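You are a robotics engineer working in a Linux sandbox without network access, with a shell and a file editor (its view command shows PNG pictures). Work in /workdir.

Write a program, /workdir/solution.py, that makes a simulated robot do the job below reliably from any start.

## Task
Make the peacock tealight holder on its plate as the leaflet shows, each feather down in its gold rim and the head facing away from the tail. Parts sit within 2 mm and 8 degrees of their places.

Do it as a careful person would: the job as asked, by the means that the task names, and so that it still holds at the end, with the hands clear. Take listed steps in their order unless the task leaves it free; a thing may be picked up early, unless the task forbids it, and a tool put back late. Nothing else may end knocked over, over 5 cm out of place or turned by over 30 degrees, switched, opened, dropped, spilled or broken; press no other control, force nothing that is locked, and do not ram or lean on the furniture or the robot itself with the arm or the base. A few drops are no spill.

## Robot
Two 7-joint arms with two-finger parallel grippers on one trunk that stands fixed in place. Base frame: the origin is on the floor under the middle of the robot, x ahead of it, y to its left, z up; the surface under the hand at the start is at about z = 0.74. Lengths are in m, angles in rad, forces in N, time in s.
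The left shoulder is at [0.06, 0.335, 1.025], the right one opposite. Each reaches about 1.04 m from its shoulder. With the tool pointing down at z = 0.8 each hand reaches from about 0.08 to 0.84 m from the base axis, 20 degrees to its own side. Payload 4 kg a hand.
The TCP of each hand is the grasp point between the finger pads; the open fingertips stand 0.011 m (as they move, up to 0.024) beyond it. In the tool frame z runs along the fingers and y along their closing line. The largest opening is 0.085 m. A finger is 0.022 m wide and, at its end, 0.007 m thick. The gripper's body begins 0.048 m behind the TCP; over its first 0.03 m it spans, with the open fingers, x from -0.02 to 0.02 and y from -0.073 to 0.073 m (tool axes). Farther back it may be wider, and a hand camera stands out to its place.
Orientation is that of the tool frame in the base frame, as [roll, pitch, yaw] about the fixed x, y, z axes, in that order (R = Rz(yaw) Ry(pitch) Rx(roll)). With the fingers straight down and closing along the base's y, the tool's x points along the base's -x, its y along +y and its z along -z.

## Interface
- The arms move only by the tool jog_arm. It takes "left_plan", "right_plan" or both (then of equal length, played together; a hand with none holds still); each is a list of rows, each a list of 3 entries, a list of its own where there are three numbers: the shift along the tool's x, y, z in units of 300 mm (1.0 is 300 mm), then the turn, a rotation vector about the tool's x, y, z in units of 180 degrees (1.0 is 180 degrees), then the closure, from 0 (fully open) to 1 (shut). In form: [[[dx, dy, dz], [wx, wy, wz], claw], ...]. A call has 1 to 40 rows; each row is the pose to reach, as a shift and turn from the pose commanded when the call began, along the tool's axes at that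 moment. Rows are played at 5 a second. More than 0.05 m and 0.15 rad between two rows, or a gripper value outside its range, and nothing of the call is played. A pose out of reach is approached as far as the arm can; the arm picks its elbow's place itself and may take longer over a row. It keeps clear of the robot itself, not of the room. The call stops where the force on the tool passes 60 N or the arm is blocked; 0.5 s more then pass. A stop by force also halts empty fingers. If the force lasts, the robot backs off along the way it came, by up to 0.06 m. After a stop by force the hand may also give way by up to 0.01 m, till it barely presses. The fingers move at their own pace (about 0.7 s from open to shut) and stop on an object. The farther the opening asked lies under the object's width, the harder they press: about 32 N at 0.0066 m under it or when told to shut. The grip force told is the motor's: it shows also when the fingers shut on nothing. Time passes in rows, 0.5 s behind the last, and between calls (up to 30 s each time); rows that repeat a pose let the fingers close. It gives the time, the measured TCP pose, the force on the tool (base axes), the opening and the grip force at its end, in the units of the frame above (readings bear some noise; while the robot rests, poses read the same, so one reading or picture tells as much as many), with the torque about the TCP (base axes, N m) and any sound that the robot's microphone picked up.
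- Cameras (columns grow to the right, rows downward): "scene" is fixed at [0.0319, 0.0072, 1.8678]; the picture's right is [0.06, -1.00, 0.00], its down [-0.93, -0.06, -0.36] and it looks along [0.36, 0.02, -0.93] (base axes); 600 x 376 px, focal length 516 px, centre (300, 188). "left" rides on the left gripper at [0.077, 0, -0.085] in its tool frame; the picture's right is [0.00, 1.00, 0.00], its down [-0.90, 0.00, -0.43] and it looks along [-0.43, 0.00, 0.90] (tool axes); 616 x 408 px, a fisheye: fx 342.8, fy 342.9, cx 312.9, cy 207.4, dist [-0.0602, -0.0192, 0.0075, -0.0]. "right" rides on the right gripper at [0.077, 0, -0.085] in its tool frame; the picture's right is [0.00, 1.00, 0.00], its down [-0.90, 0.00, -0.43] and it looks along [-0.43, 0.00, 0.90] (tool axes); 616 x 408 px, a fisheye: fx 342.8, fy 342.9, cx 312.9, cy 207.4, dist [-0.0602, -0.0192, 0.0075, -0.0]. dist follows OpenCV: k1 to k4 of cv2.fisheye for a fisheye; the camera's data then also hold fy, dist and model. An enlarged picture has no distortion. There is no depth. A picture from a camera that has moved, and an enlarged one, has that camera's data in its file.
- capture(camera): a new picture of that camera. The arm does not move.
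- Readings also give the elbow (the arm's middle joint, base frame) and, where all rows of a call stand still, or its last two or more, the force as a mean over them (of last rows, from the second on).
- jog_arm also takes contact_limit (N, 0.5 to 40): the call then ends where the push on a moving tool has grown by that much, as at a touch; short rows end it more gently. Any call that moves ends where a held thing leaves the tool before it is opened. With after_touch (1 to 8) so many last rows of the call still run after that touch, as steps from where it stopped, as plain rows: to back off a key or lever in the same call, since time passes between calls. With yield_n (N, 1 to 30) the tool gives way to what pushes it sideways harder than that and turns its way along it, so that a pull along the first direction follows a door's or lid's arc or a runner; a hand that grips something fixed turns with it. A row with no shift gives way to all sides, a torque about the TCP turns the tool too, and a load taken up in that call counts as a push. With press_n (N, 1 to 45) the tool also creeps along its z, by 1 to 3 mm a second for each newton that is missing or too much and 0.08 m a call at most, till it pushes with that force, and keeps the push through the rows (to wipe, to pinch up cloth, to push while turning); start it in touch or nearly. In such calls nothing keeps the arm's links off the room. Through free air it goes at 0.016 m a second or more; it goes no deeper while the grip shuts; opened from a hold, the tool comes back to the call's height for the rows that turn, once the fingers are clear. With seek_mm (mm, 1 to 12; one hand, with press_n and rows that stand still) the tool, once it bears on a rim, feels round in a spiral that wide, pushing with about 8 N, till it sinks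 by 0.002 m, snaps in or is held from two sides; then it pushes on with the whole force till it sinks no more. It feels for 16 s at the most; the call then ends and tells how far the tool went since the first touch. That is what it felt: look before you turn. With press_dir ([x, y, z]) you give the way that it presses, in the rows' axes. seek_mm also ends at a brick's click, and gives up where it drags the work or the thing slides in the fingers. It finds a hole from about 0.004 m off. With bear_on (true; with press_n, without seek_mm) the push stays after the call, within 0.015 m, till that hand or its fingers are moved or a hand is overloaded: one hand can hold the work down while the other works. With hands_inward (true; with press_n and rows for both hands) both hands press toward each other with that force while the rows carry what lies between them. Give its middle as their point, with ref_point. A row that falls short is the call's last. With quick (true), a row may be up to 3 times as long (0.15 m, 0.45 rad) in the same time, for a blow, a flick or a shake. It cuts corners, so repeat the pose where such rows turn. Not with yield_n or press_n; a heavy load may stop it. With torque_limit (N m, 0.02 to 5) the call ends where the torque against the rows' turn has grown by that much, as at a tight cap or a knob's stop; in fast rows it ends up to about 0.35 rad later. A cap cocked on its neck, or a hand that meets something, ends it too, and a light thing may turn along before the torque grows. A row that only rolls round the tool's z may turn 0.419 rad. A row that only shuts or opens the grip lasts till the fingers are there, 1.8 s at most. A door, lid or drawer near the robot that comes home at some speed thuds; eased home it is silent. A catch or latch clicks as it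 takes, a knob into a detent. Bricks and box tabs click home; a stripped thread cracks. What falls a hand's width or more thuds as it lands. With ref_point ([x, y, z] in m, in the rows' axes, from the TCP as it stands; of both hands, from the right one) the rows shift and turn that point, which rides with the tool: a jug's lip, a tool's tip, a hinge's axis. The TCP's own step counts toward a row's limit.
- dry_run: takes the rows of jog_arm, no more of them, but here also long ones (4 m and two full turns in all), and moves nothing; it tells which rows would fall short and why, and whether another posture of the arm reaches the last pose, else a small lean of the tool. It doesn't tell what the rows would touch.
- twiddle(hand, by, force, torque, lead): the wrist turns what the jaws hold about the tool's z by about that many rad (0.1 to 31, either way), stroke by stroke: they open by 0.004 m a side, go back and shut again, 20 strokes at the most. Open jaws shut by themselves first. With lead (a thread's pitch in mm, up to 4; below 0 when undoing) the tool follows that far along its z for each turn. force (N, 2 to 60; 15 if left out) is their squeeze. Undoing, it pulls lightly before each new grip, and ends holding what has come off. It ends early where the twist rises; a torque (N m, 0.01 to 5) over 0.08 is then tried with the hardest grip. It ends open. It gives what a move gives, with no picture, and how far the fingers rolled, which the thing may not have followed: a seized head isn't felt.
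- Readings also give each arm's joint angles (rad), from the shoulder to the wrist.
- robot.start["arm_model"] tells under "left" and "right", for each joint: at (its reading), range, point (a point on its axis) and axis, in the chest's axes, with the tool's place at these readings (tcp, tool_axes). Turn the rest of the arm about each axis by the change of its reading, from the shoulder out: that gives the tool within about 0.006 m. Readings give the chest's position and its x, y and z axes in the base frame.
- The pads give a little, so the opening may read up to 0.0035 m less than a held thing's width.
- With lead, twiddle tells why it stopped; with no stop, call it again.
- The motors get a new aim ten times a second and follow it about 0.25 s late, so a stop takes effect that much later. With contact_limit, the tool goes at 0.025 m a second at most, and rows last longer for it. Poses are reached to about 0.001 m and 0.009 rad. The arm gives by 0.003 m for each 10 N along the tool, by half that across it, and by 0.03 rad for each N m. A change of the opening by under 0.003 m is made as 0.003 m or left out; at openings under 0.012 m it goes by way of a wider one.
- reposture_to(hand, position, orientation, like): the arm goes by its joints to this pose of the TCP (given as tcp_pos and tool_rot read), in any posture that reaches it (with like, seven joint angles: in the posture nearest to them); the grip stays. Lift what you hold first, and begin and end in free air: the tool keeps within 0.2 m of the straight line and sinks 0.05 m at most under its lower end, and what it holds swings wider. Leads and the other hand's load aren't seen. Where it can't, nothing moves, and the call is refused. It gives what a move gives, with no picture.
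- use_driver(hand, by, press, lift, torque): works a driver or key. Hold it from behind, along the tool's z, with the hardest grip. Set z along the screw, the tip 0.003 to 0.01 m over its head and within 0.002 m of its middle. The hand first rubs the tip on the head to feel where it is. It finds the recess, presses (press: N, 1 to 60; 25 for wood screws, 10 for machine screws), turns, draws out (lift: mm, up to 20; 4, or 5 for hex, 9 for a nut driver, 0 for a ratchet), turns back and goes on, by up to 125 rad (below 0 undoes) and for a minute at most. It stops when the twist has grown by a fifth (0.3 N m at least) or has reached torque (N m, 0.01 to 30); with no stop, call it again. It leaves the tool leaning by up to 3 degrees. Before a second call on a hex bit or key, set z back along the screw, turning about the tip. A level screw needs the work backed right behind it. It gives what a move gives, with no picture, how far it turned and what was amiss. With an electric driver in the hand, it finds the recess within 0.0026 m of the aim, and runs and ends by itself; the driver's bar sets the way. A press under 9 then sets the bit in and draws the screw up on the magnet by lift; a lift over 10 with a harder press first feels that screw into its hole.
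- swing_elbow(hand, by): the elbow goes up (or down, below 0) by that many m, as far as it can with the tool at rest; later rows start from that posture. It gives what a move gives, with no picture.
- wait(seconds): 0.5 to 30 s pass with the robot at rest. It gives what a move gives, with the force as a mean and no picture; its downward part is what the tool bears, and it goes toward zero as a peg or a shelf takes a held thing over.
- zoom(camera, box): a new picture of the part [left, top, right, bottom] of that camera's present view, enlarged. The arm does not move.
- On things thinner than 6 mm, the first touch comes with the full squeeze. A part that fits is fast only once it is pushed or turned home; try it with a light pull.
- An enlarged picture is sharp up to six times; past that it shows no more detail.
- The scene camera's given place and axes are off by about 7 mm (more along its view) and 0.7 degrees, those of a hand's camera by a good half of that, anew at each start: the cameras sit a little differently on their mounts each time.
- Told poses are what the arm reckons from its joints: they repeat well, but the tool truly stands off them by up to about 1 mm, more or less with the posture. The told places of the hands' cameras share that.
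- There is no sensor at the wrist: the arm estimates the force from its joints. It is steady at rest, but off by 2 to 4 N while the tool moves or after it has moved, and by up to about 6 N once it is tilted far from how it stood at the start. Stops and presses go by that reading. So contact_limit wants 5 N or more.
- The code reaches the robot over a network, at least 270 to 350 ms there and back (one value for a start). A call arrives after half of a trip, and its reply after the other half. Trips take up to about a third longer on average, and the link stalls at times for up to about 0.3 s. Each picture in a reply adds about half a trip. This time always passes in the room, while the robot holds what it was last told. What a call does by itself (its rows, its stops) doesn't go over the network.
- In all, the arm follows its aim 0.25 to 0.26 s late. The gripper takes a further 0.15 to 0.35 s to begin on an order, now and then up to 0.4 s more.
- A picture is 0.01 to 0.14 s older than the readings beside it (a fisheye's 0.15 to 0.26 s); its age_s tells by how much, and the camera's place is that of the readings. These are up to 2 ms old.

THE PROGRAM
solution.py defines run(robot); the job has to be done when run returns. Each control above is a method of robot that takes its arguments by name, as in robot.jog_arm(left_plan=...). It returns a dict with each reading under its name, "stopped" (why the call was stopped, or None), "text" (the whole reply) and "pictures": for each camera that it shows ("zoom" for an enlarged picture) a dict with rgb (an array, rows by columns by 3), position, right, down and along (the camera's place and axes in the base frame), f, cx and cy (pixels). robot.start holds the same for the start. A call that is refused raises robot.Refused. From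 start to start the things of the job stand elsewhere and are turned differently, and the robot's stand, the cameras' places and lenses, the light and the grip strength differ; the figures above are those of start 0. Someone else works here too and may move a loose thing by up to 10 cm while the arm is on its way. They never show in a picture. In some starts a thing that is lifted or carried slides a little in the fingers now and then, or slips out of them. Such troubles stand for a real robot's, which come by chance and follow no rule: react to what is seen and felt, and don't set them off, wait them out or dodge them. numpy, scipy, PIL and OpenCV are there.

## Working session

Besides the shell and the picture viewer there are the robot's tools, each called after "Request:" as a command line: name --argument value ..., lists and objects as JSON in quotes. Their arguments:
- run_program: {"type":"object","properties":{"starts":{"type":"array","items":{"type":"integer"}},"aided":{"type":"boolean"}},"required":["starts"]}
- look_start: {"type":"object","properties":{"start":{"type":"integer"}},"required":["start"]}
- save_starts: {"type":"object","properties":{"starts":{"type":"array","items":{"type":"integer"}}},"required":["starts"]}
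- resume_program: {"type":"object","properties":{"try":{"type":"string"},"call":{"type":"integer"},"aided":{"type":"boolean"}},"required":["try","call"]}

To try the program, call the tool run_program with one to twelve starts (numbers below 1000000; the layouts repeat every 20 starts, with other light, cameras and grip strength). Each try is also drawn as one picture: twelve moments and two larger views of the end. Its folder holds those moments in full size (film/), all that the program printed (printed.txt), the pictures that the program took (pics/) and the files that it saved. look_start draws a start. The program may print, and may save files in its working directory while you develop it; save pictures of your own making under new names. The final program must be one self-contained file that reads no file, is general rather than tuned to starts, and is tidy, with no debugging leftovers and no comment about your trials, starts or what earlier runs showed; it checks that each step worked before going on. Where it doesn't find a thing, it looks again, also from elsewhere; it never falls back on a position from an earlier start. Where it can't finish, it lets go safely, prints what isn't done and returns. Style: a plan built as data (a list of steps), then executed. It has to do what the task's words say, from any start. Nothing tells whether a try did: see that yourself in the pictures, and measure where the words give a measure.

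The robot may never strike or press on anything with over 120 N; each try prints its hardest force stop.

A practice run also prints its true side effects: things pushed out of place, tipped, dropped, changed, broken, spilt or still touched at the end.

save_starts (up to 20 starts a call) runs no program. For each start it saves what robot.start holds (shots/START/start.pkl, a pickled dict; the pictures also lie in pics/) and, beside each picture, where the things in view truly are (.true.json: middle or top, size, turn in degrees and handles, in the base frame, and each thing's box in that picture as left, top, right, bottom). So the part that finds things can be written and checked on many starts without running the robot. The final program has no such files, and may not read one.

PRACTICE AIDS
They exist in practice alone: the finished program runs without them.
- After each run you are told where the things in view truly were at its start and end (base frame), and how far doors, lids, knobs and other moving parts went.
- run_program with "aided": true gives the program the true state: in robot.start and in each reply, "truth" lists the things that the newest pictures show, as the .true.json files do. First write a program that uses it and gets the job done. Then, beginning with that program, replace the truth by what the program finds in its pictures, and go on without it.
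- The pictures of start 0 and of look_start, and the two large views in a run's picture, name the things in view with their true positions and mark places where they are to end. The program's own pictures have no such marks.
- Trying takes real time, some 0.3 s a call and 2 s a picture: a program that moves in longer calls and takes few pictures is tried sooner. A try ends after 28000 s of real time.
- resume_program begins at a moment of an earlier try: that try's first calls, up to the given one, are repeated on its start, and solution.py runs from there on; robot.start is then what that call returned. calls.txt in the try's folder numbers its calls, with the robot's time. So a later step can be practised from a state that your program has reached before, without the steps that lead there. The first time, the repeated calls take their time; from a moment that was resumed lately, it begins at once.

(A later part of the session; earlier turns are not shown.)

Request:
run_program --starts '[390,391,392,393,394,395,396,397,398,399,400,401]'

```text
start 390: the program ran to its end; ended at 1340 s after 721 calls; force stops 0; side effects: none; picture: runs/057_start390/film.png
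truly, at the start (base frame, m): peacock plate middle [0.513, -0.025, 0.772], turned -90.0 degrees; purple silk bangle middle [0.361, -0.282, 0.756], turned -96.0 degrees; gold silk bangle middle [0.363, -0.375, 0.752], turned -40.0 degrees; purple silk bangle middle [0.507, -0.289, 0.756], turned 93.0 degrees; candle cup middle [0.481, -0.211, 0.761], turned 101.0 degrees; tealight middle [0.621, -0.204, 0.759], turned 98.0 degrees; peacock head middle [0.524, -0.387, 0.78], turned 64.0 degrees; large teal feather middle [0.737, 0.218, 0.746], turned -124.0 degrees; large blue feather middle [0.619, 0.222, 0.757], turned 79.0 degrees; large teal feather middle [0.458, 0.25, 0.757], turned 148.0 degrees; large blue feather middle [0.484, 0.143, 0.757], turned 20.0 degrees; large teal feather middle [0.471, 0.331, 0.753], turned 97.0 degrees; large blue feather middle [0.571, 0.337, 0.749], turned 18.0 degrees; large teal feather middle [0.352, 0.131, 0.757], turned -135.0 degrees; small green feather middle [0.353, 0.067, 0.757], turned -137.0 degrees; small green feather middle [0.351, 0.314, 0.757], turned 39.0 degrees
truly, at the end (base frame, m): peacock plate middle [0.513, -0.025, 0.772], turned -90.0 degrees; purple silk bangle middle [0.496, -0.025, 0.788], turned -98.0 degrees; gold silk bangle middle [0.496, -0.024, 0.778], turned 18.0 degrees; purple silk bangle middle [0.496, -0.024, 0.768], turned 95.0 degrees; candle cup middle [0.496, -0.026, 0.794], turned 112.0 degrees; tealight middle [0.495, -0.026, 0.806], turned 98.0 degrees; peacock head middle [0.43, -0.025, 0.803], turned -90.0 degrees; large teal feather middle [0.581, 0.024, 0.769], turned 30.0 degrees; large blue feather middle [0.594, -0.025, 0.769], turned 0.0 degrees; large teal feather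 middle [0.581, -0.074, 0.769], turned -31.0 degrees; large blue feather middle [0.545, -0.11, 0.769], turned -62.0 degrees; large teal feather middle [0.496, 0.073, 0.769], turned 90.0 degrees; large blue feather middle [0.545, 0.06, 0.769], turned 61.0 degrees; large teal feather middle [0.495, -0.123, 0.769], turned -90.0 degrees; small green feather middle [0.511, -0.085, 0.769], turned -76.0 degrees; small green feather middle [0.545, 0.014, 0.769], turned 38.0 degrees
gold bangle number 2 on the post: the gold bangle has moved in the fingers
candle cup in the post: the candle cup slipped out of the fingers
The peacock tealight holder is finished.

start 391: the program ran to its end; ended at 1520 s after 802 calls; force stops 0; side effects: none; picture: runs/057_start391/film.png
truly, at the start (base frame, m): peacock plate middle [0.463, -0.075, 0.772], turned -90.0 degrees; purple silk bangle middle [0.296, -0.069, 0.756], turned -109.0 degrees; gold silk bangle middle [0.364, -0.428, 0.754], turned -79.0 degrees; purple silk bangle middle [0.459, -0.347, 0.756], turned 83.0 degrees; candle cup middle [0.329, -0.347, 0.761], turned -161.0 degrees; tealight middle [0.599, -0.338, 0.756], turned 34.0 degrees; peacock head middle [0.581, -0.469, 0.75], turned -147.0 degrees; large teal feather middle [0.556, 0.178, 0.757], turned 69.0 degrees; large blue feather middle [0.641, 0.191, 0.746], turned -124.0 degrees; large teal feather middle [0.494, 0.25, 0.757], turned 117.0 degrees; large blue feather middle [0.452, 0.105, 0.757], turned 85.0 degrees; large teal feather middle [0.37, 0.196, 0.757], turned 117.0 degrees; large blue feather middle [0.442, 0.314, 0.746], turned 141.0 degrees; large teal feather middle [0.286, 0.064, 0.752], turned -154.0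 degrees; small green feather middle [0.452, 0.174, 0.757], turned 143.0 degrees; small green feather middle [0.272, 0.223, 0.746], turned -101.0 degrees
truly, at the end (base frame, m): peacock plate middle [0.463, -0.075, 0.772], turned -90.0 degrees; purple silk bangle middle [0.445, -0.076, 0.768], turned -108.0 degrees; gold silk bangle middle [0.446, -0.075, 0.778], turned -78.0 degrees; purple silk bangle middle [0.445, -0.075, 0.788], turned 82.0 degrees; candle cup middle [0.445, -0.075, 0.794], turned -160.0 degrees; tealight middle [0.444, -0.075, 0.806], turned 59.0 degrees; peacock head middle [0.379, -0.075, 0.803], turned -89.0 degrees; large teal feather middle [0.445, -0.174, 0.769], turned -92.0 degrees; large blue feather middle [0.543, -0.075, 0.769], turned 0.0 degrees; large teal feather middle [0.445, 0.023, 0.769], turned 90.0 degrees; large blue feather middle [0.494, -0.16, 0.769], turned -61.0 degrees; large teal feather middle [0.53, -0.026, 0.769], turned 30.0 degrees; large blue feather middle [0.494, 0.01, 0.769], turned 60.0 degrees; large teal feather middle [0.53, -0.124, 0.769], turned -30.0 degrees; small green feather middle [0.495, -0.113, 0.769], turned -38.0 degrees; small green feather middle [0.46, -0.015, 0.769], turned 77.0 degrees
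small green feather in inner rim 1: the small green feather has moved in the fingers
large teal feather in outer rim 3: the large teal feather has moved in the fingers
peacock head in its socket: the peacock head has moved in the fingers
The peacock tealight holder is finished.

start 392: the program ran to its end; ended at 1284 s after 698 calls; force stops 0; side effects: none; picture: runs/057_start392/film.png
truly, at the start (base frame, m): peacock plate middle [0.413, -0.175, 0.772], turned -90.0 degrees; purple silk bangle middle [0.326, -0.351, 0.756], turned -1.0 degrees; gold silk bangle middle [0.26, -0.508, 0.754], turned 167.0 degrees; purple silk bangle middle [0.366, -0.571, 0.745], turned 147.0 degrees; candle cup middle [0.553, -0.519, 0.758], turned 160.0 degrees; tealight middle [0.551, -0.45, 0.755], turned 9.0 degrees; peacock head middle [0.402, -0.465, 0.791], turned 98.0 degrees; large teal feather middle [0.453, 0.055, 0.757], turned -98.0 degrees; large blue feather middle [0.585, 0.077, 0.746], turned 11.0 degrees; large teal feather middle [0.291, 0.105, 0.757], turned -80.0 degrees; large blue feather middle [0.257, 0.003, 0.757], turned -60.0 degrees; large teal feather middle [0.311, 0.222, 0.746], turned 162.0 degrees; large blue feather middle [0.371, 0.222, 0.746], turned 14.0 degrees; large teal feather middle [0.251, -0.114, 0.757], turned 41.0 degrees; small green feather middle [0.534, 0.125, 0.757], turned -28.0 degrees; small green feather middle [0.231, 0.111, 0.746], turned -76.0 degrees
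truly, at the end (base frame, m): peacock plate middle [0.413, -0.175, 0.772], turned -90.0 degrees; purple silk bangle middle [0.394, -0.176, 0.768], turned -2.0 degrees; gold silk bangle middle [0.394, -0.174, 0.778], turned 167.0 degrees; purple silk bangle middle [0.395, -0.175, 0.788], turned 148.0 degrees; candle cup middle [0.396, -0.175, 0.794], turned 161.0 degrees; tealight middle [0.396, -0.174, 0.806], turned 6.0 degrees; peacock head middle [0.329, -0.175, 0.803], turned -90.0 degrees; large teal feather middle [0.395, -0.273, 0.769], turned -91.0 degrees; large blue feather middle [0.493, -0.175, 0.769], turned 1.0 degrees; large teal feather middle [0.48, -0.126, 0.769], turned 30.0 degrees; large blue feather middle [0.444, -0.26, 0.769], turned -60.0 degrees; large teal feather middle [0.395, -0.077, 0.769], turned 92.0 degrees; large blue feather middle [0.444, -0.09, 0.769], turned 61.0 degrees; large teal feather middle [0.48, -0.224, 0.769], turned -30.0 degrees; small green feather middle [0.457, -0.175, 0.769], turned -1.0 degrees; small green feather middle [0.41, -0.114, 0.769], turned 76.0 degrees
The peacock tealight holder is finished.

start 393: the program ran to its end; ended at 1163 s after 639 calls; force stops 0; side effects: none; picture: runs/057_start393/film.png
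truly, at the start (base frame, m): peacock plate middle [0.463, -0.075, 0.772], turned -90.0 degrees; purple silk bangle middle [0.291, -0.199, 0.754], turned -72.0 degrees; gold silk bangle middle [0.318, -0.382, 0.756], turned 158.0 degrees; purple silk bangle middle [0.452, -0.417, 0.756], turned -49.0 degrees; candle cup middle [0.598, -0.432, 0.757], turned 85.0 degrees; tealight middle [0.573, -0.244, 0.759], turned -96.0 degrees; peacock head middle [0.544, -0.385, 0.791], turned 174.0 degrees; large teal feather middle [0.601, 0.175, 0.753], turned -178.0 degrees; large blue feather middle [0.54, 0.097, 0.757], turned -27.0 degrees; large teal feather middle [0.483, 0.288, 0.751], turned 79.0 degrees; large blue feather middle [0.456, 0.087, 0.757], turned -149.0 degrees; large teal feather middle [0.392, 0.323, 0.746], turned 163.0 degrees; large blue feather middle [0.533, 0.281, 0.753], turned -122.0 degrees; large teal feather middle [0.33, 0.096, 0.757], turned -103.0 degrees; small green feather middle [0.385, 0.155, 0.757], turned 48.0 degrees; small green feather middle [0.406, 0.101, 0.757], turned 23.0 degrees
truly, at the end (base frame, m): peacock plate middle [0.463, -0.075, 0.772], turned -90.0 degrees; purple silk bangle middle [0.444, -0.075, 0.768], turned -68.0 degrees; gold silk bangle middle [0.444, -0.075, 0.778], turned 160.0 degrees; purple silk bangle middle [0.446, -0.075, 0.788], turned 10.0 degrees; candle cup middle [0.446, -0.075, 0.794], turned 89.0 degrees; tealight middle [0.446, -0.075, 0.806], turned -97.0 degrees; peacock head middle [0.379, -0.074, 0.803], turned -92.0 degrees; large teal feather middle [0.531, -0.123, 0.769], turned -30.0 degrees; large blue feather middle [0.494, -0.159, 0.769], turned -61.0 degrees; large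 teal feather middle [0.53, -0.025, 0.769], turned 30.0 degrees; large blue feather middle [0.543, -0.075, 0.769], turned -1.0 degrees; large teal feather middle [0.445, 0.024, 0.769], turned 90.0 degrees; large blue feather middle [0.494, 0.01, 0.769], turned 60.0 degrees; large teal feather middle [0.446, -0.173, 0.769], turned -90.0 degrees; small green feather middle [0.46, -0.014, 0.769], turned 76.0 degrees; small green feather middle [0.508, -0.074, 0.769], turned 0.0 degrees
small green feather in inner rim 4: the small green feather is no longer where it was
large blue feather in outer rim 4: the side with the gem could not be told
The peacock tealight holder is finished.

start 394: the program ran to its end; ended at 1255 s after 667 calls; force stops 0; side effects: none; picture: runs/057_start394/film.png
truly, at the start (base frame, m): peacock plate middle [0.513, -0.125, 0.772], turned -90.0 degrees; purple silk bangle middle [0.336, -0.184, 0.753], turned 39.0 degrees; gold silk bangle middle [0.375, -0.402, 0.756], turned -125.0 degrees; purple silk bangle middle [0.597, -0.495, 0.751], turned -131.0 degrees; candle cup middle [0.519, -0.347, 0.761], turned -87.0 degrees; tealight middle [0.649, -0.379, 0.756], turned -34.0 degrees; peacock head middle [0.555, -0.423, 0.791], turned 5.0 degrees; large teal feather middle [0.594, 0.054, 0.757], turned -17.0 degrees; large blue feather middle [0.594, 0.115, 0.757], turned 12.0 degrees; large teal feather middle [0.508, 0.167, 0.757], turned 128.0 degrees; large blue feather middle [0.358, 0.194, 0.757], turned 84.0 degrees; large teal feather middle [0.428, 0.276, 0.746], turned -169.0 degrees; large blue feather middle [0.45, 0.148, 0.757], turned 105.0 degrees; large teal feather middle [0.356,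 -0.069, 0.757], turned -123.0 degrees; small green feather middle [0.659, 0.201, 0.746], turned -116.0 degrees; small green feather middle [0.483, 0.085, 0.757], turned 121.0 degrees
truly, at the end (base frame, m): peacock plate middle [0.513, -0.125, 0.772], turned -90.0 degrees; purple silk bangle middle [0.495, -0.125, 0.768], turned 38.0 degrees; gold silk bangle middle [0.495, -0.124, 0.778], turned -125.0 degrees; purple silk bangle middle [0.495, -0.125, 0.788], turned -132.0 degrees; candle cup middle [0.495, -0.125, 0.794], turned -87.0 degrees; tealight middle [0.495, -0.125, 0.806], turned -29.0 degrees; peacock head middle [0.429, -0.125, 0.803], turned -90.0 degrees; large teal feather middle [0.58, -0.174, 0.769], turned -29.0 degrees; large blue feather middle [0.544, -0.21, 0.769], turned -61.0 degrees; large teal feather middle [0.58, -0.076, 0.769], turned 30.0 degrees; large blue feather middle [0.544, -0.04, 0.769], turned 60.0 degrees; large teal feather middle [0.495, -0.027, 0.769], turned 90.0 degrees; large blue feather middle [0.593, -0.125, 0.769], turned 0.0 degrees; large teal feather middle [0.495, -0.223, 0.769], turned -90.0 degrees; small green feather middle [0.51, -0.065, 0.769], turned 75.0 degrees; small green feather middle [0.544, -0.163, 0.769], turned -36.0 degrees
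small green feather in inner rim 1: the small green feather is no longer where it was
small green feather in inner rim 4: the small green feather has moved in the fingers
The peacock tealight holder is finished.

start 395: the program ran to its end; ended at 1310 s after 674 calls; force stops 0; side effects: none; picture: runs/057_start395/film.png
truly, at the start (base frame, m): peacock plate middle [0.413, -0.175, 0.772], turned -90.0 degrees; purple silk bangle middle [0.234, -0.353, 0.752], turned 43.0 degrees; gold silk bangle middle [0.26, -0.45, 0.756], turned -16.0 degrees; purple silk bangle middle [0.389, -0.497, 0.756], turned -24.0 degrees; candle cup middle [0.55, -0.508, 0.759], turned 82.0 degrees; tealight middle [0.496, -0.336, 0.759], turned 0.0 degrees; peacock head middle [0.488, -0.501, 0.791], turned -173.0 degrees; large teal feather middle [0.582, 0.084, 0.746], turned 147.0 degrees; large blue feather middle [0.527, 0.027, 0.757], turned -154.0 degrees; large teal feather middle [0.435, 0.212, 0.746], turned 67.0 degrees; large blue feather middle [0.304, 0.012, 0.757], turned 42.0 degrees; large teal feather middle [0.492, 0.215, 0.746], turned 79.0 degrees; large blue feather middle [0.315, 0.185, 0.746], turned 153.0 degrees; large teal feather middle [0.418, 0.02, 0.757], turned -135.0 degrees; small green feather middle [0.265, 0.136, 0.757], turned -62.0 degrees; small green feather middle [0.258, 0.068, 0.757], turned -98.0 degrees
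truly, at the end (base frame, m): peacock plate middle [0.413, -0.175, 0.772], turned -90.0 degrees; purple silk bangle middle [0.395, -0.175, 0.768], turned 167.0 degrees; gold silk bangle middle [0.395, -0.175, 0.778], turned -15.0 degrees; purple silk bangle middle [0.396, -0.175, 0.788], turned -24.0 degrees; candle cup middle [0.395, -0.175, 0.794], turned 78.0 degrees; tealight middle [0.395, -0.176, 0.806], turned 0.0 degrees; peacock head middle [0.33, -0.175, 0.803], turned -90.0 degrees; large teal feather middle [0.481, -0.224, 0.769], turned -30.0 degrees; large blue feather middle [0.445, -0.259, 0.769], turned -60.0 degrees; large teal feather middle [0.395, -0.077, 0.769], turned 91.0 degrees; large blue feather middle [0.494, -0.175, 0.769], turned 0.0 degrees; large teal feather middle [0.481, -0.125, 0.769], turned 30.0 degrees; large blue feather middle [0.445, -0.09, 0.769], turned 59.0 degrees; large teal feather middle [0.395, -0.273, 0.769], turned -88.0 degrees; small green feather middle [0.411, -0.115, 0.769], turned 77.0 degrees; small green feather middle [0.445, -0.137, 0.769], turned 39.0 degrees
large teal feather in outer rim 3: the large teal feather has moved in the fingers
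The peacock tealight holder is finished.

start 396: the program ran to its end; ended at 1336 s after 700 calls; force stops 0; side effects: none; picture: runs/057_start396/film.png
truly, at the start (base frame, m): peacock plate middle [0.579, -0.177, 0.772], turned 94.0 degrees; purple silk bangle middle [0.396, -0.375, 0.756], turned 129.0 degrees; gold silk bangle middle [0.456, -0.494, 0.756], turned 49.0 degrees; purple silk bangle middle [0.577, -0.567, 0.745], turned 29.0 degrees; candle cup middle [0.545, -0.37, 0.761], turned -90.0 degrees; tealight middle [0.656, -0.407, 0.759], turned 25.0 degrees; peacock head middle [0.593, -0.471, 0.791], turned 107.0 degrees; large teal feather middle [0.644, 0.004, 0.757], turned -17.0 degrees; large blue feather middle [0.787, 0.058, 0.746], turned 56.0 degrees; large teal feather middle [0.592, 0.227, 0.746], turned 9.0 degrees; large blue feather middle [0.417, -0.089, 0.757], turned 7.0 degrees; large teal feather middle [0.639, 0.199, 0.746], turned 155.0 degrees; large blue feather middle [0.536, 0.127, 0.757], turned -153.0 degrees; large teal feather middle [0.462, 0.059, 0.757], turned -92.0 degrees; small green feather middle [0.415, -0.048, 0.757], turned -169.0 degrees; small green feather middle [0.419, -0.17, 0.757], turned 126.0 degrees
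truly, at the end (base frame, m): peacock plate middle [0.579, -0.177, 0.772], turned 94.0 degrees; purple silk bangle middle [0.596, -0.176, 0.768], turned -162.0 degrees; gold silk bangle middle [0.596, -0.175, 0.778], turned 47.0 degrees; purple silk bangle middle [0.596, -0.176, 0.788], turned 28.0 degrees; candle cup middle [0.596, -0.176, 0.794], turned -90.0 degrees; tealight middle [0.597, -0.176, 0.806], turned 26.0 degrees; peacock head middle [0.662, -0.171, 0.803], turned 95.0 degrees; large teal feather middle [0.59, -0.078, 0.769], turned 95.0 degrees; large blue feather middle [0.553, -0.263, 0.769], turned -115.0 degrees; large teal feather middle [0.603, -0.273, 0.769], turned -86.0 degrees; large blue feather middle [0.542, -0.094, 0.769], turned 125.0 degrees; large teal feather middle [0.515, -0.231, 0.769], turned -146.0 degrees; large blue feather middle [0.498, -0.183, 0.769], turned -176.0 degrees; large teal feather middle [0.508, -0.132, 0.769], turned 154.0 degrees; small green feather middle [0.577, -0.116, 0.769], turned 108.0 degrees; small green feather middle [0.545, -0.141, 0.769], turned 145.0 degrees
The peacock tealight holder is finished.

start 397: the program ran to its end; ended at 1272 s after 683 calls; force stops 0; side effects: none; picture: runs/057_start397/film.png
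truly, at the start (base frame, m): peacock plate middle [0.463, -0.125, 0.772], turned -90.0 degrees; purple silk bangle middle [0.306, -0.33, 0.756], turned -7.0 degrees; gold silk bangle middle [0.325, -0.449, 0.756], turned -87.0 degrees; purple silk bangle middle [0.445, -0.415, 0.756], turned -90.0 degrees; candle cup middle [0.424, -0.34, 0.761], turned -34.0 degrees; tealight middle [0.545, -0.315, 0.759], turned -90.0 degrees; peacock head middle [0.496, -0.498, 0.78], turned 75.0 degrees; large teal feather middle [0.635, 0.128, 0.746], turned -42.0 degrees; large blue feather middle [0.578, 0.096, 0.757], turned 89.0 degrees; large teal feather middle [0.43, 0.192, 0.757], turned 172.0 degrees; large blue feather middle [0.552, 0.227, 0.755], turned 90.0 degrees; large teal feather middle [0.427, 0.269, 0.746], turned 0.0 degrees; large blue feather middle [0.33, 0.22, 0.757], turned -34.0 degrees; large teal feather middle [0.59, 0.196, 0.757], turned 86.0 degrees; small green feather middle [0.453, 0.031, 0.757], turned -80.0 degrees; small green feather middle [0.329, 0.023, 0.757], turned -174.0 degrees
truly, at the end (base frame, m): peacock plate middle [0.463, -0.125, 0.772], turned -90.0 degrees; purple silk bangle middle [0.444, -0.125, 0.768], turned -3.0 degrees; gold silk bangle middle [0.444, -0.126, 0.778], turned -89.0 degrees; purple silk bangle middle [0.446, -0.125, 0.788], turned -87.0 degrees; candle cup middle [0.445, -0.125, 0.794], turned -34.0 degrees; tealight middle [0.445, -0.125, 0.806], turned -90.0 degrees; peacock head middle [0.379, -0.125, 0.803], turned -93.0 degrees; large teal feather middle [0.53, -0.174, 0.769], turned -30.0 degrees; large blue feather middle [0.494, -0.21, 0.769], turned -60.0 degrees; large teal feather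 middle [0.445, -0.223, 0.769], turned -90.0 degrees; large blue feather middle [0.544, -0.125, 0.769], turned -1.0 degrees; large teal feather middle [0.445, -0.027, 0.769], turned 90.0 degrees; large blue feather middle [0.495, -0.04, 0.769], turned 60.0 degrees; large teal feather middle [0.53, -0.076, 0.769], turned 30.0 degrees; small green feather middle [0.494, -0.163, 0.769], turned -39.0 degrees; small green feather middle [0.461, -0.185, 0.769], turned -76.0 degrees
The peacock tealight holder is finished.

start 398: the program ran to its end; ended at 1289 s after 696 calls; force stops 0; side effects: none; picture: runs/057_start398/film.png
truly, at the start (base frame, m): peacock plate middle [0.463, -0.075, 0.772], turned -90.0 degrees; purple silk bangle middle [0.288, -0.217, 0.753], turned -174.0 degrees; gold silk bangle middle [0.397, -0.26, 0.756], turned 4.0 degrees; purple silk bangle middle [0.488, -0.381, 0.756], turned 175.0 degrees; candle cup middle [0.29, -0.042, 0.759], turned 143.0 degrees; tealight middle [0.515, -0.247, 0.759], turned 12.0 degrees; peacock head middle [0.455, -0.458, 0.78], turned -112.0 degrees; large teal feather middle [0.603, 0.202, 0.752], turned 14.0 degrees; large blue feather middle [0.536, 0.084, 0.757], turned -73.0 degrees; large teal feather middle [0.501, 0.321, 0.746], turned -157.0 degrees; large blue feather middle [0.452, 0.084, 0.757], turned 38.0 degrees; large teal feather middle [0.364, 0.245, 0.757], turned 29.0 degrees; large blue feather middle [0.547, 0.233, 0.757], turned -98.0 degrees; large teal feather middle [0.286, 0.065, 0.752], turned 133.0 degrees; small green feather middle [0.345, 0.168, 0.757], turned -3.0 degrees; small green feather middle [0.463, 0.178, 0.757], turned 44.0 degrees
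truly, at the end (base frame, m): peacock plate middle [0.463, -0.076, 0.772], turned -90.0 degrees; purple silk bangle middle [0.445, -0.075, 0.768], turned -171.0 degrees; gold silk bangle middle [0.444, -0.076, 0.778], turned 5.0 degrees; purple silk bangle middle [0.445, -0.076, 0.788], turned 176.0 degrees; candle cup middle [0.445, -0.076, 0.794], turned 148.0 degrees; tealight middle [0.445, -0.075, 0.806], turned 12.0 degrees; peacock head middle [0.379, -0.076, 0.803], turned -90.0 degrees; large teal feather middle [0.445, -0.174, 0.769], turned -91.0 degrees; large blue feather middle [0.494, -0.16, 0.769], turned -62.0 degrees; large teal feather middle [0.445, 0.022, 0.769], turned 91.0 degrees; large blue feather middle [0.543, -0.075, 0.769], turned 0.0 degrees; large teal feather middle [0.529, -0.026, 0.769], turned 30.0 degrees; large blue feather middle [0.494, 0.009, 0.769], turned 61.0 degrees; large teal feather middle [0.53, -0.124, 0.769], turned -32.0 degrees; small green feather middle [0.494, -0.114, 0.769], turned -37.0 degrees; small green feather middle [0.507, -0.075, 0.769], turned 0.0 degrees
peacock head in its socket: the peacock head is no longer where it was
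peacock head in its socket: the peacock head is no longer where it was
The peacock tealight holder is finished.

start 399: the program ran to its end; ended at 1311 s after 702 calls; force stops 0; side effects: none; picture: runs/057_start399/film.png
truly, at the start (base frame, m): peacock plate middle [0.513, -0.125, 0.772], turned -90.0 degrees; purple silk bangle middle [0.395, -0.315, 0.756], turned -90.0 degrees; gold silk bangle middle [0.363, -0.406, 0.756], turned 171.0 degrees; purple silk bangle middle [0.474, -0.494, 0.751], turned 164.0 degrees; candle cup middle [0.51, -0.317, 0.761], turned 109.0 degrees; tealight middle [0.6, -0.331, 0.759], turned 108.0 degrees; peacock head middle [0.56, -0.448, 0.791], turned -14.0 degrees; large teal feather middle [0.726, 0.099, 0.746], turned -33.0 degrees; large blue feather middle [0.608, 0.076, 0.757], turned 43.0 degrees; large teal feather middle [0.533, 0.238, 0.749], turned -18.0 degrees; large blue feather middle [0.361, 0.206, 0.757], turned -172.0 degrees; large teal feather middle [0.458, 0.234, 0.75], turned -157.0 degrees; large blue feather middle [0.502, 0.172, 0.757], turned -152.0 degrees; large teal feather middle [0.424, 0.087, 0.757], turned -90.0 degrees; small green feather middle [0.536, 0.042, 0.757], turned -141.0 degrees; small green feather middle [0.377, -0.223, 0.757], turned -32.0 degrees
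truly, at the end (base frame, m): peacock plate middle [0.513, -0.125, 0.772], turned -90.0 degrees; purple silk bangle middle [0.494, -0.124, 0.768], turned -91.0 degrees; gold silk bangle middle [0.494, -0.124, 0.778], turned 171.0 degrees; purple silk bangle middle [0.495, -0.125, 0.788], turned 166.0 degrees; candle cup middle [0.495, -0.125, 0.794], turned 109.0 degrees; tealight middle [0.494, -0.125, 0.806], turned 107.0 degrees; peacock head middle [0.429, -0.125, 0.803], turned -90.0 degrees; large teal feather middle [0.58, -0.174, 0.769], turned -30.0 degrees; large blue feather middle [0.544, -0.21, 0.769], turned -60.0 degrees; large teal feather middle [0.58, -0.076, 0.769], turned 30.0 degrees; large blue feather middle [0.544, -0.04, 0.769], turned 60.0 degrees; large teal feather middle [0.495, -0.026, 0.769], turned 90.0 degrees; large blue feather middle [0.593, -0.125, 0.769], turned -3.0 degrees; large teal feather middle [0.495, -0.223, 0.769], turned -90.0 degrees; small green feather middle [0.558, -0.125, 0.769], turned 0.0 degrees; small green feather middle [0.51, -0.185, 0.769], turned -76.0 degrees
large teal feather in outer rim 3: the large teal feather has moved in the fingers
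large blue feather in outer rim 6: the large blue feather has moved in the fingers
The peacock tealight holder is finished.

start 400: the program ran to its end; ended at 1391 s after 696 calls; force stops 0; side effects: none; picture: runs/057_start400/film.png
truly, at the start (base frame, m): peacock plate middle [0.413, 0.025, 0.772], turned -90.0 degrees; purple silk bangle middle [0.254, -0.163, 0.756], turned 89.0 degrees; gold silk bangle middle [0.373, -0.188, 0.756], turned -2.0 degrees; purple silk bangle middle [0.497, -0.361, 0.745], turned -144.0 degrees; candle cup middle [0.235, -0.047, 0.757], turned -101.0 degrees; tealight middle [0.533, -0.16, 0.759], turned -172.0 degrees; peacock head middle [0.405, -0.365, 0.78], turned 1.0 degrees; large teal feather middle [0.459, 0.186, 0.757], turned -48.0 degrees; large blue feather middle [0.538, 0.264, 0.757], turned 10.0 degrees; large teal feather middle [0.28, 0.414, 0.746], turned -98.0 degrees; large blue feather middle [0.232, 0.014, 0.749], turned 94.0 degrees; large teal feather middle [0.336, 0.409, 0.746], turned 32.0 degrees; large blue feather middle [0.305, 0.329, 0.757], turned 123.0 degrees; large teal feather middle [0.347, 0.224, 0.757], turned 65.0 degrees; small green feather middle [0.255, 0.125, 0.757], turned -32.0 degrees; small green feather middle [0.223, 0.344, 0.746], turned -113.0 degrees
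truly, at the end (base frame, m): peacock plate middle [0.413, 0.025, 0.772], turned -90.0 degrees; purple silk bangle middle [0.394, 0.025, 0.768], turned 88.0 degrees; gold silk bangle middle [0.394, 0.025, 0.778], turned 1.0 degrees; purple silk bangle middle [0.395, 0.024, 0.788], turned -141.0 degrees; candle cup middle [0.395, 0.025, 0.794], turned -101.0 degrees; tealight middle [0.395, 0.025, 0.806], turned -172.0 degrees; peacock head middle [0.329, 0.025, 0.803], turned -92.0 degrees; large teal feather middle [0.395, -0.073, 0.769], turned -91.0 degrees; large blue feather middle [0.444, -0.06, 0.769], turned -61.0 degrees; large teal feather middle [0.395, 0.123, 0.769], turned 90.0 degrees; large blue feather middle [0.494, 0.024, 0.769], turned 0.0 degrees; large teal feather middle [0.48, 0.074, 0.769], turned 29.0 degrees; large blue feather middle [0.444, 0.11, 0.769], turned 60.0 degrees; large teal feather middle [0.48, -0.024, 0.769], turned -30.0 degrees; small green feather middle [0.411, -0.036, 0.769], turned -76.0 degrees; small green feather middle [0.41, 0.085, 0.769], turned 76.0 degrees
The peacock tealight holder is finished.

start 401: the program ran to its end; ended at 1110 s after 575 calls; force stops 0; side effects: none; picture: runs/057_start401/film.png
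truly, at the start (base frame, m): peacock plate middle [0.413, -0.175, 0.772], turned -90.0 degrees; purple silk bangle middle [0.242, -0.163, 0.754], turned 149.0 degrees; gold silk bangle middle [0.254, -0.282, 0.756], turned -10.0 degrees; purple silk bangle middle [0.451, -0.538, 0.752], turned 149.0 degrees; candle cup middle [0.339, -0.377, 0.761], turned -124.0 degrees; tealight middle [0.58, -0.436, 0.748], turned -164.0 degrees; peacock head middle [0.392, -0.45, 0.791], turned -142.0 degrees; large teal feather middle [0.532, 0.006, 0.757], turned 38.0 degrees; large blue feather middle [0.559, 0.069, 0.749], turned -110.0 degrees; large teal feather middle [0.488, 0.096, 0.757], turned -75.0 degrees; large blue feather middle [0.406, -0.006, 0.757], turned 142.0 degrees; large teal feather middle [0.423, 0.221, 0.746], turned -50.0 degrees; large blue feather middle [0.278, 0.222, 0.746], turned 111.0 degrees; large teal feather middle [0.266, -0.01, 0.757], turned 82.0 degrees; small green feather middle [0.339, 0.011, 0.757], turned 131.0 degrees; small green feather middle [0.34, 0.076, 0.757], turned 11.0 degrees
truly, at the end (base frame, m): peacock plate middle [0.413, -0.175, 0.772], turned -90.0 degrees; purple silk bangle middle [0.394, -0.174, 0.768], turned 149.0 degrees; gold silk bangle middle [0.395, -0.175, 0.778], turned -11.0 degrees; purple silk bangle middle [0.395, -0.175, 0.788], turned 148.0 degrees; candle cup middle [0.395, -0.175, 0.794], turned -124.0 degrees; tealight middle [0.395, -0.175, 0.806], turned -149.0 degrees; peacock head middle [0.329, -0.175, 0.803], turned -90.0 degrees; large teal feather middle [0.48, -0.224, 0.769], turned -30.0 degrees; large blue feather middle [0.493, -0.175, 0.769], turned 0.0 degrees; large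 teal feather middle [0.48, -0.126, 0.769], turned 30.0 degrees; large blue feather middle [0.445, -0.26, 0.769], turned -60.0 degrees; large teal feather middle [0.395, -0.077, 0.769], turned 89.0 degrees; large blue feather middle [0.445, -0.09, 0.769], turned 60.0 degrees; large teal feather middle [0.395, -0.273, 0.769], turned -89.0 degrees; small green feather middle [0.445, -0.213, 0.769], turned -38.0 degrees; small green feather middle [0.458, -0.175, 0.769], turned 0.0 degrees
The peacock tealight holder is finished.
```

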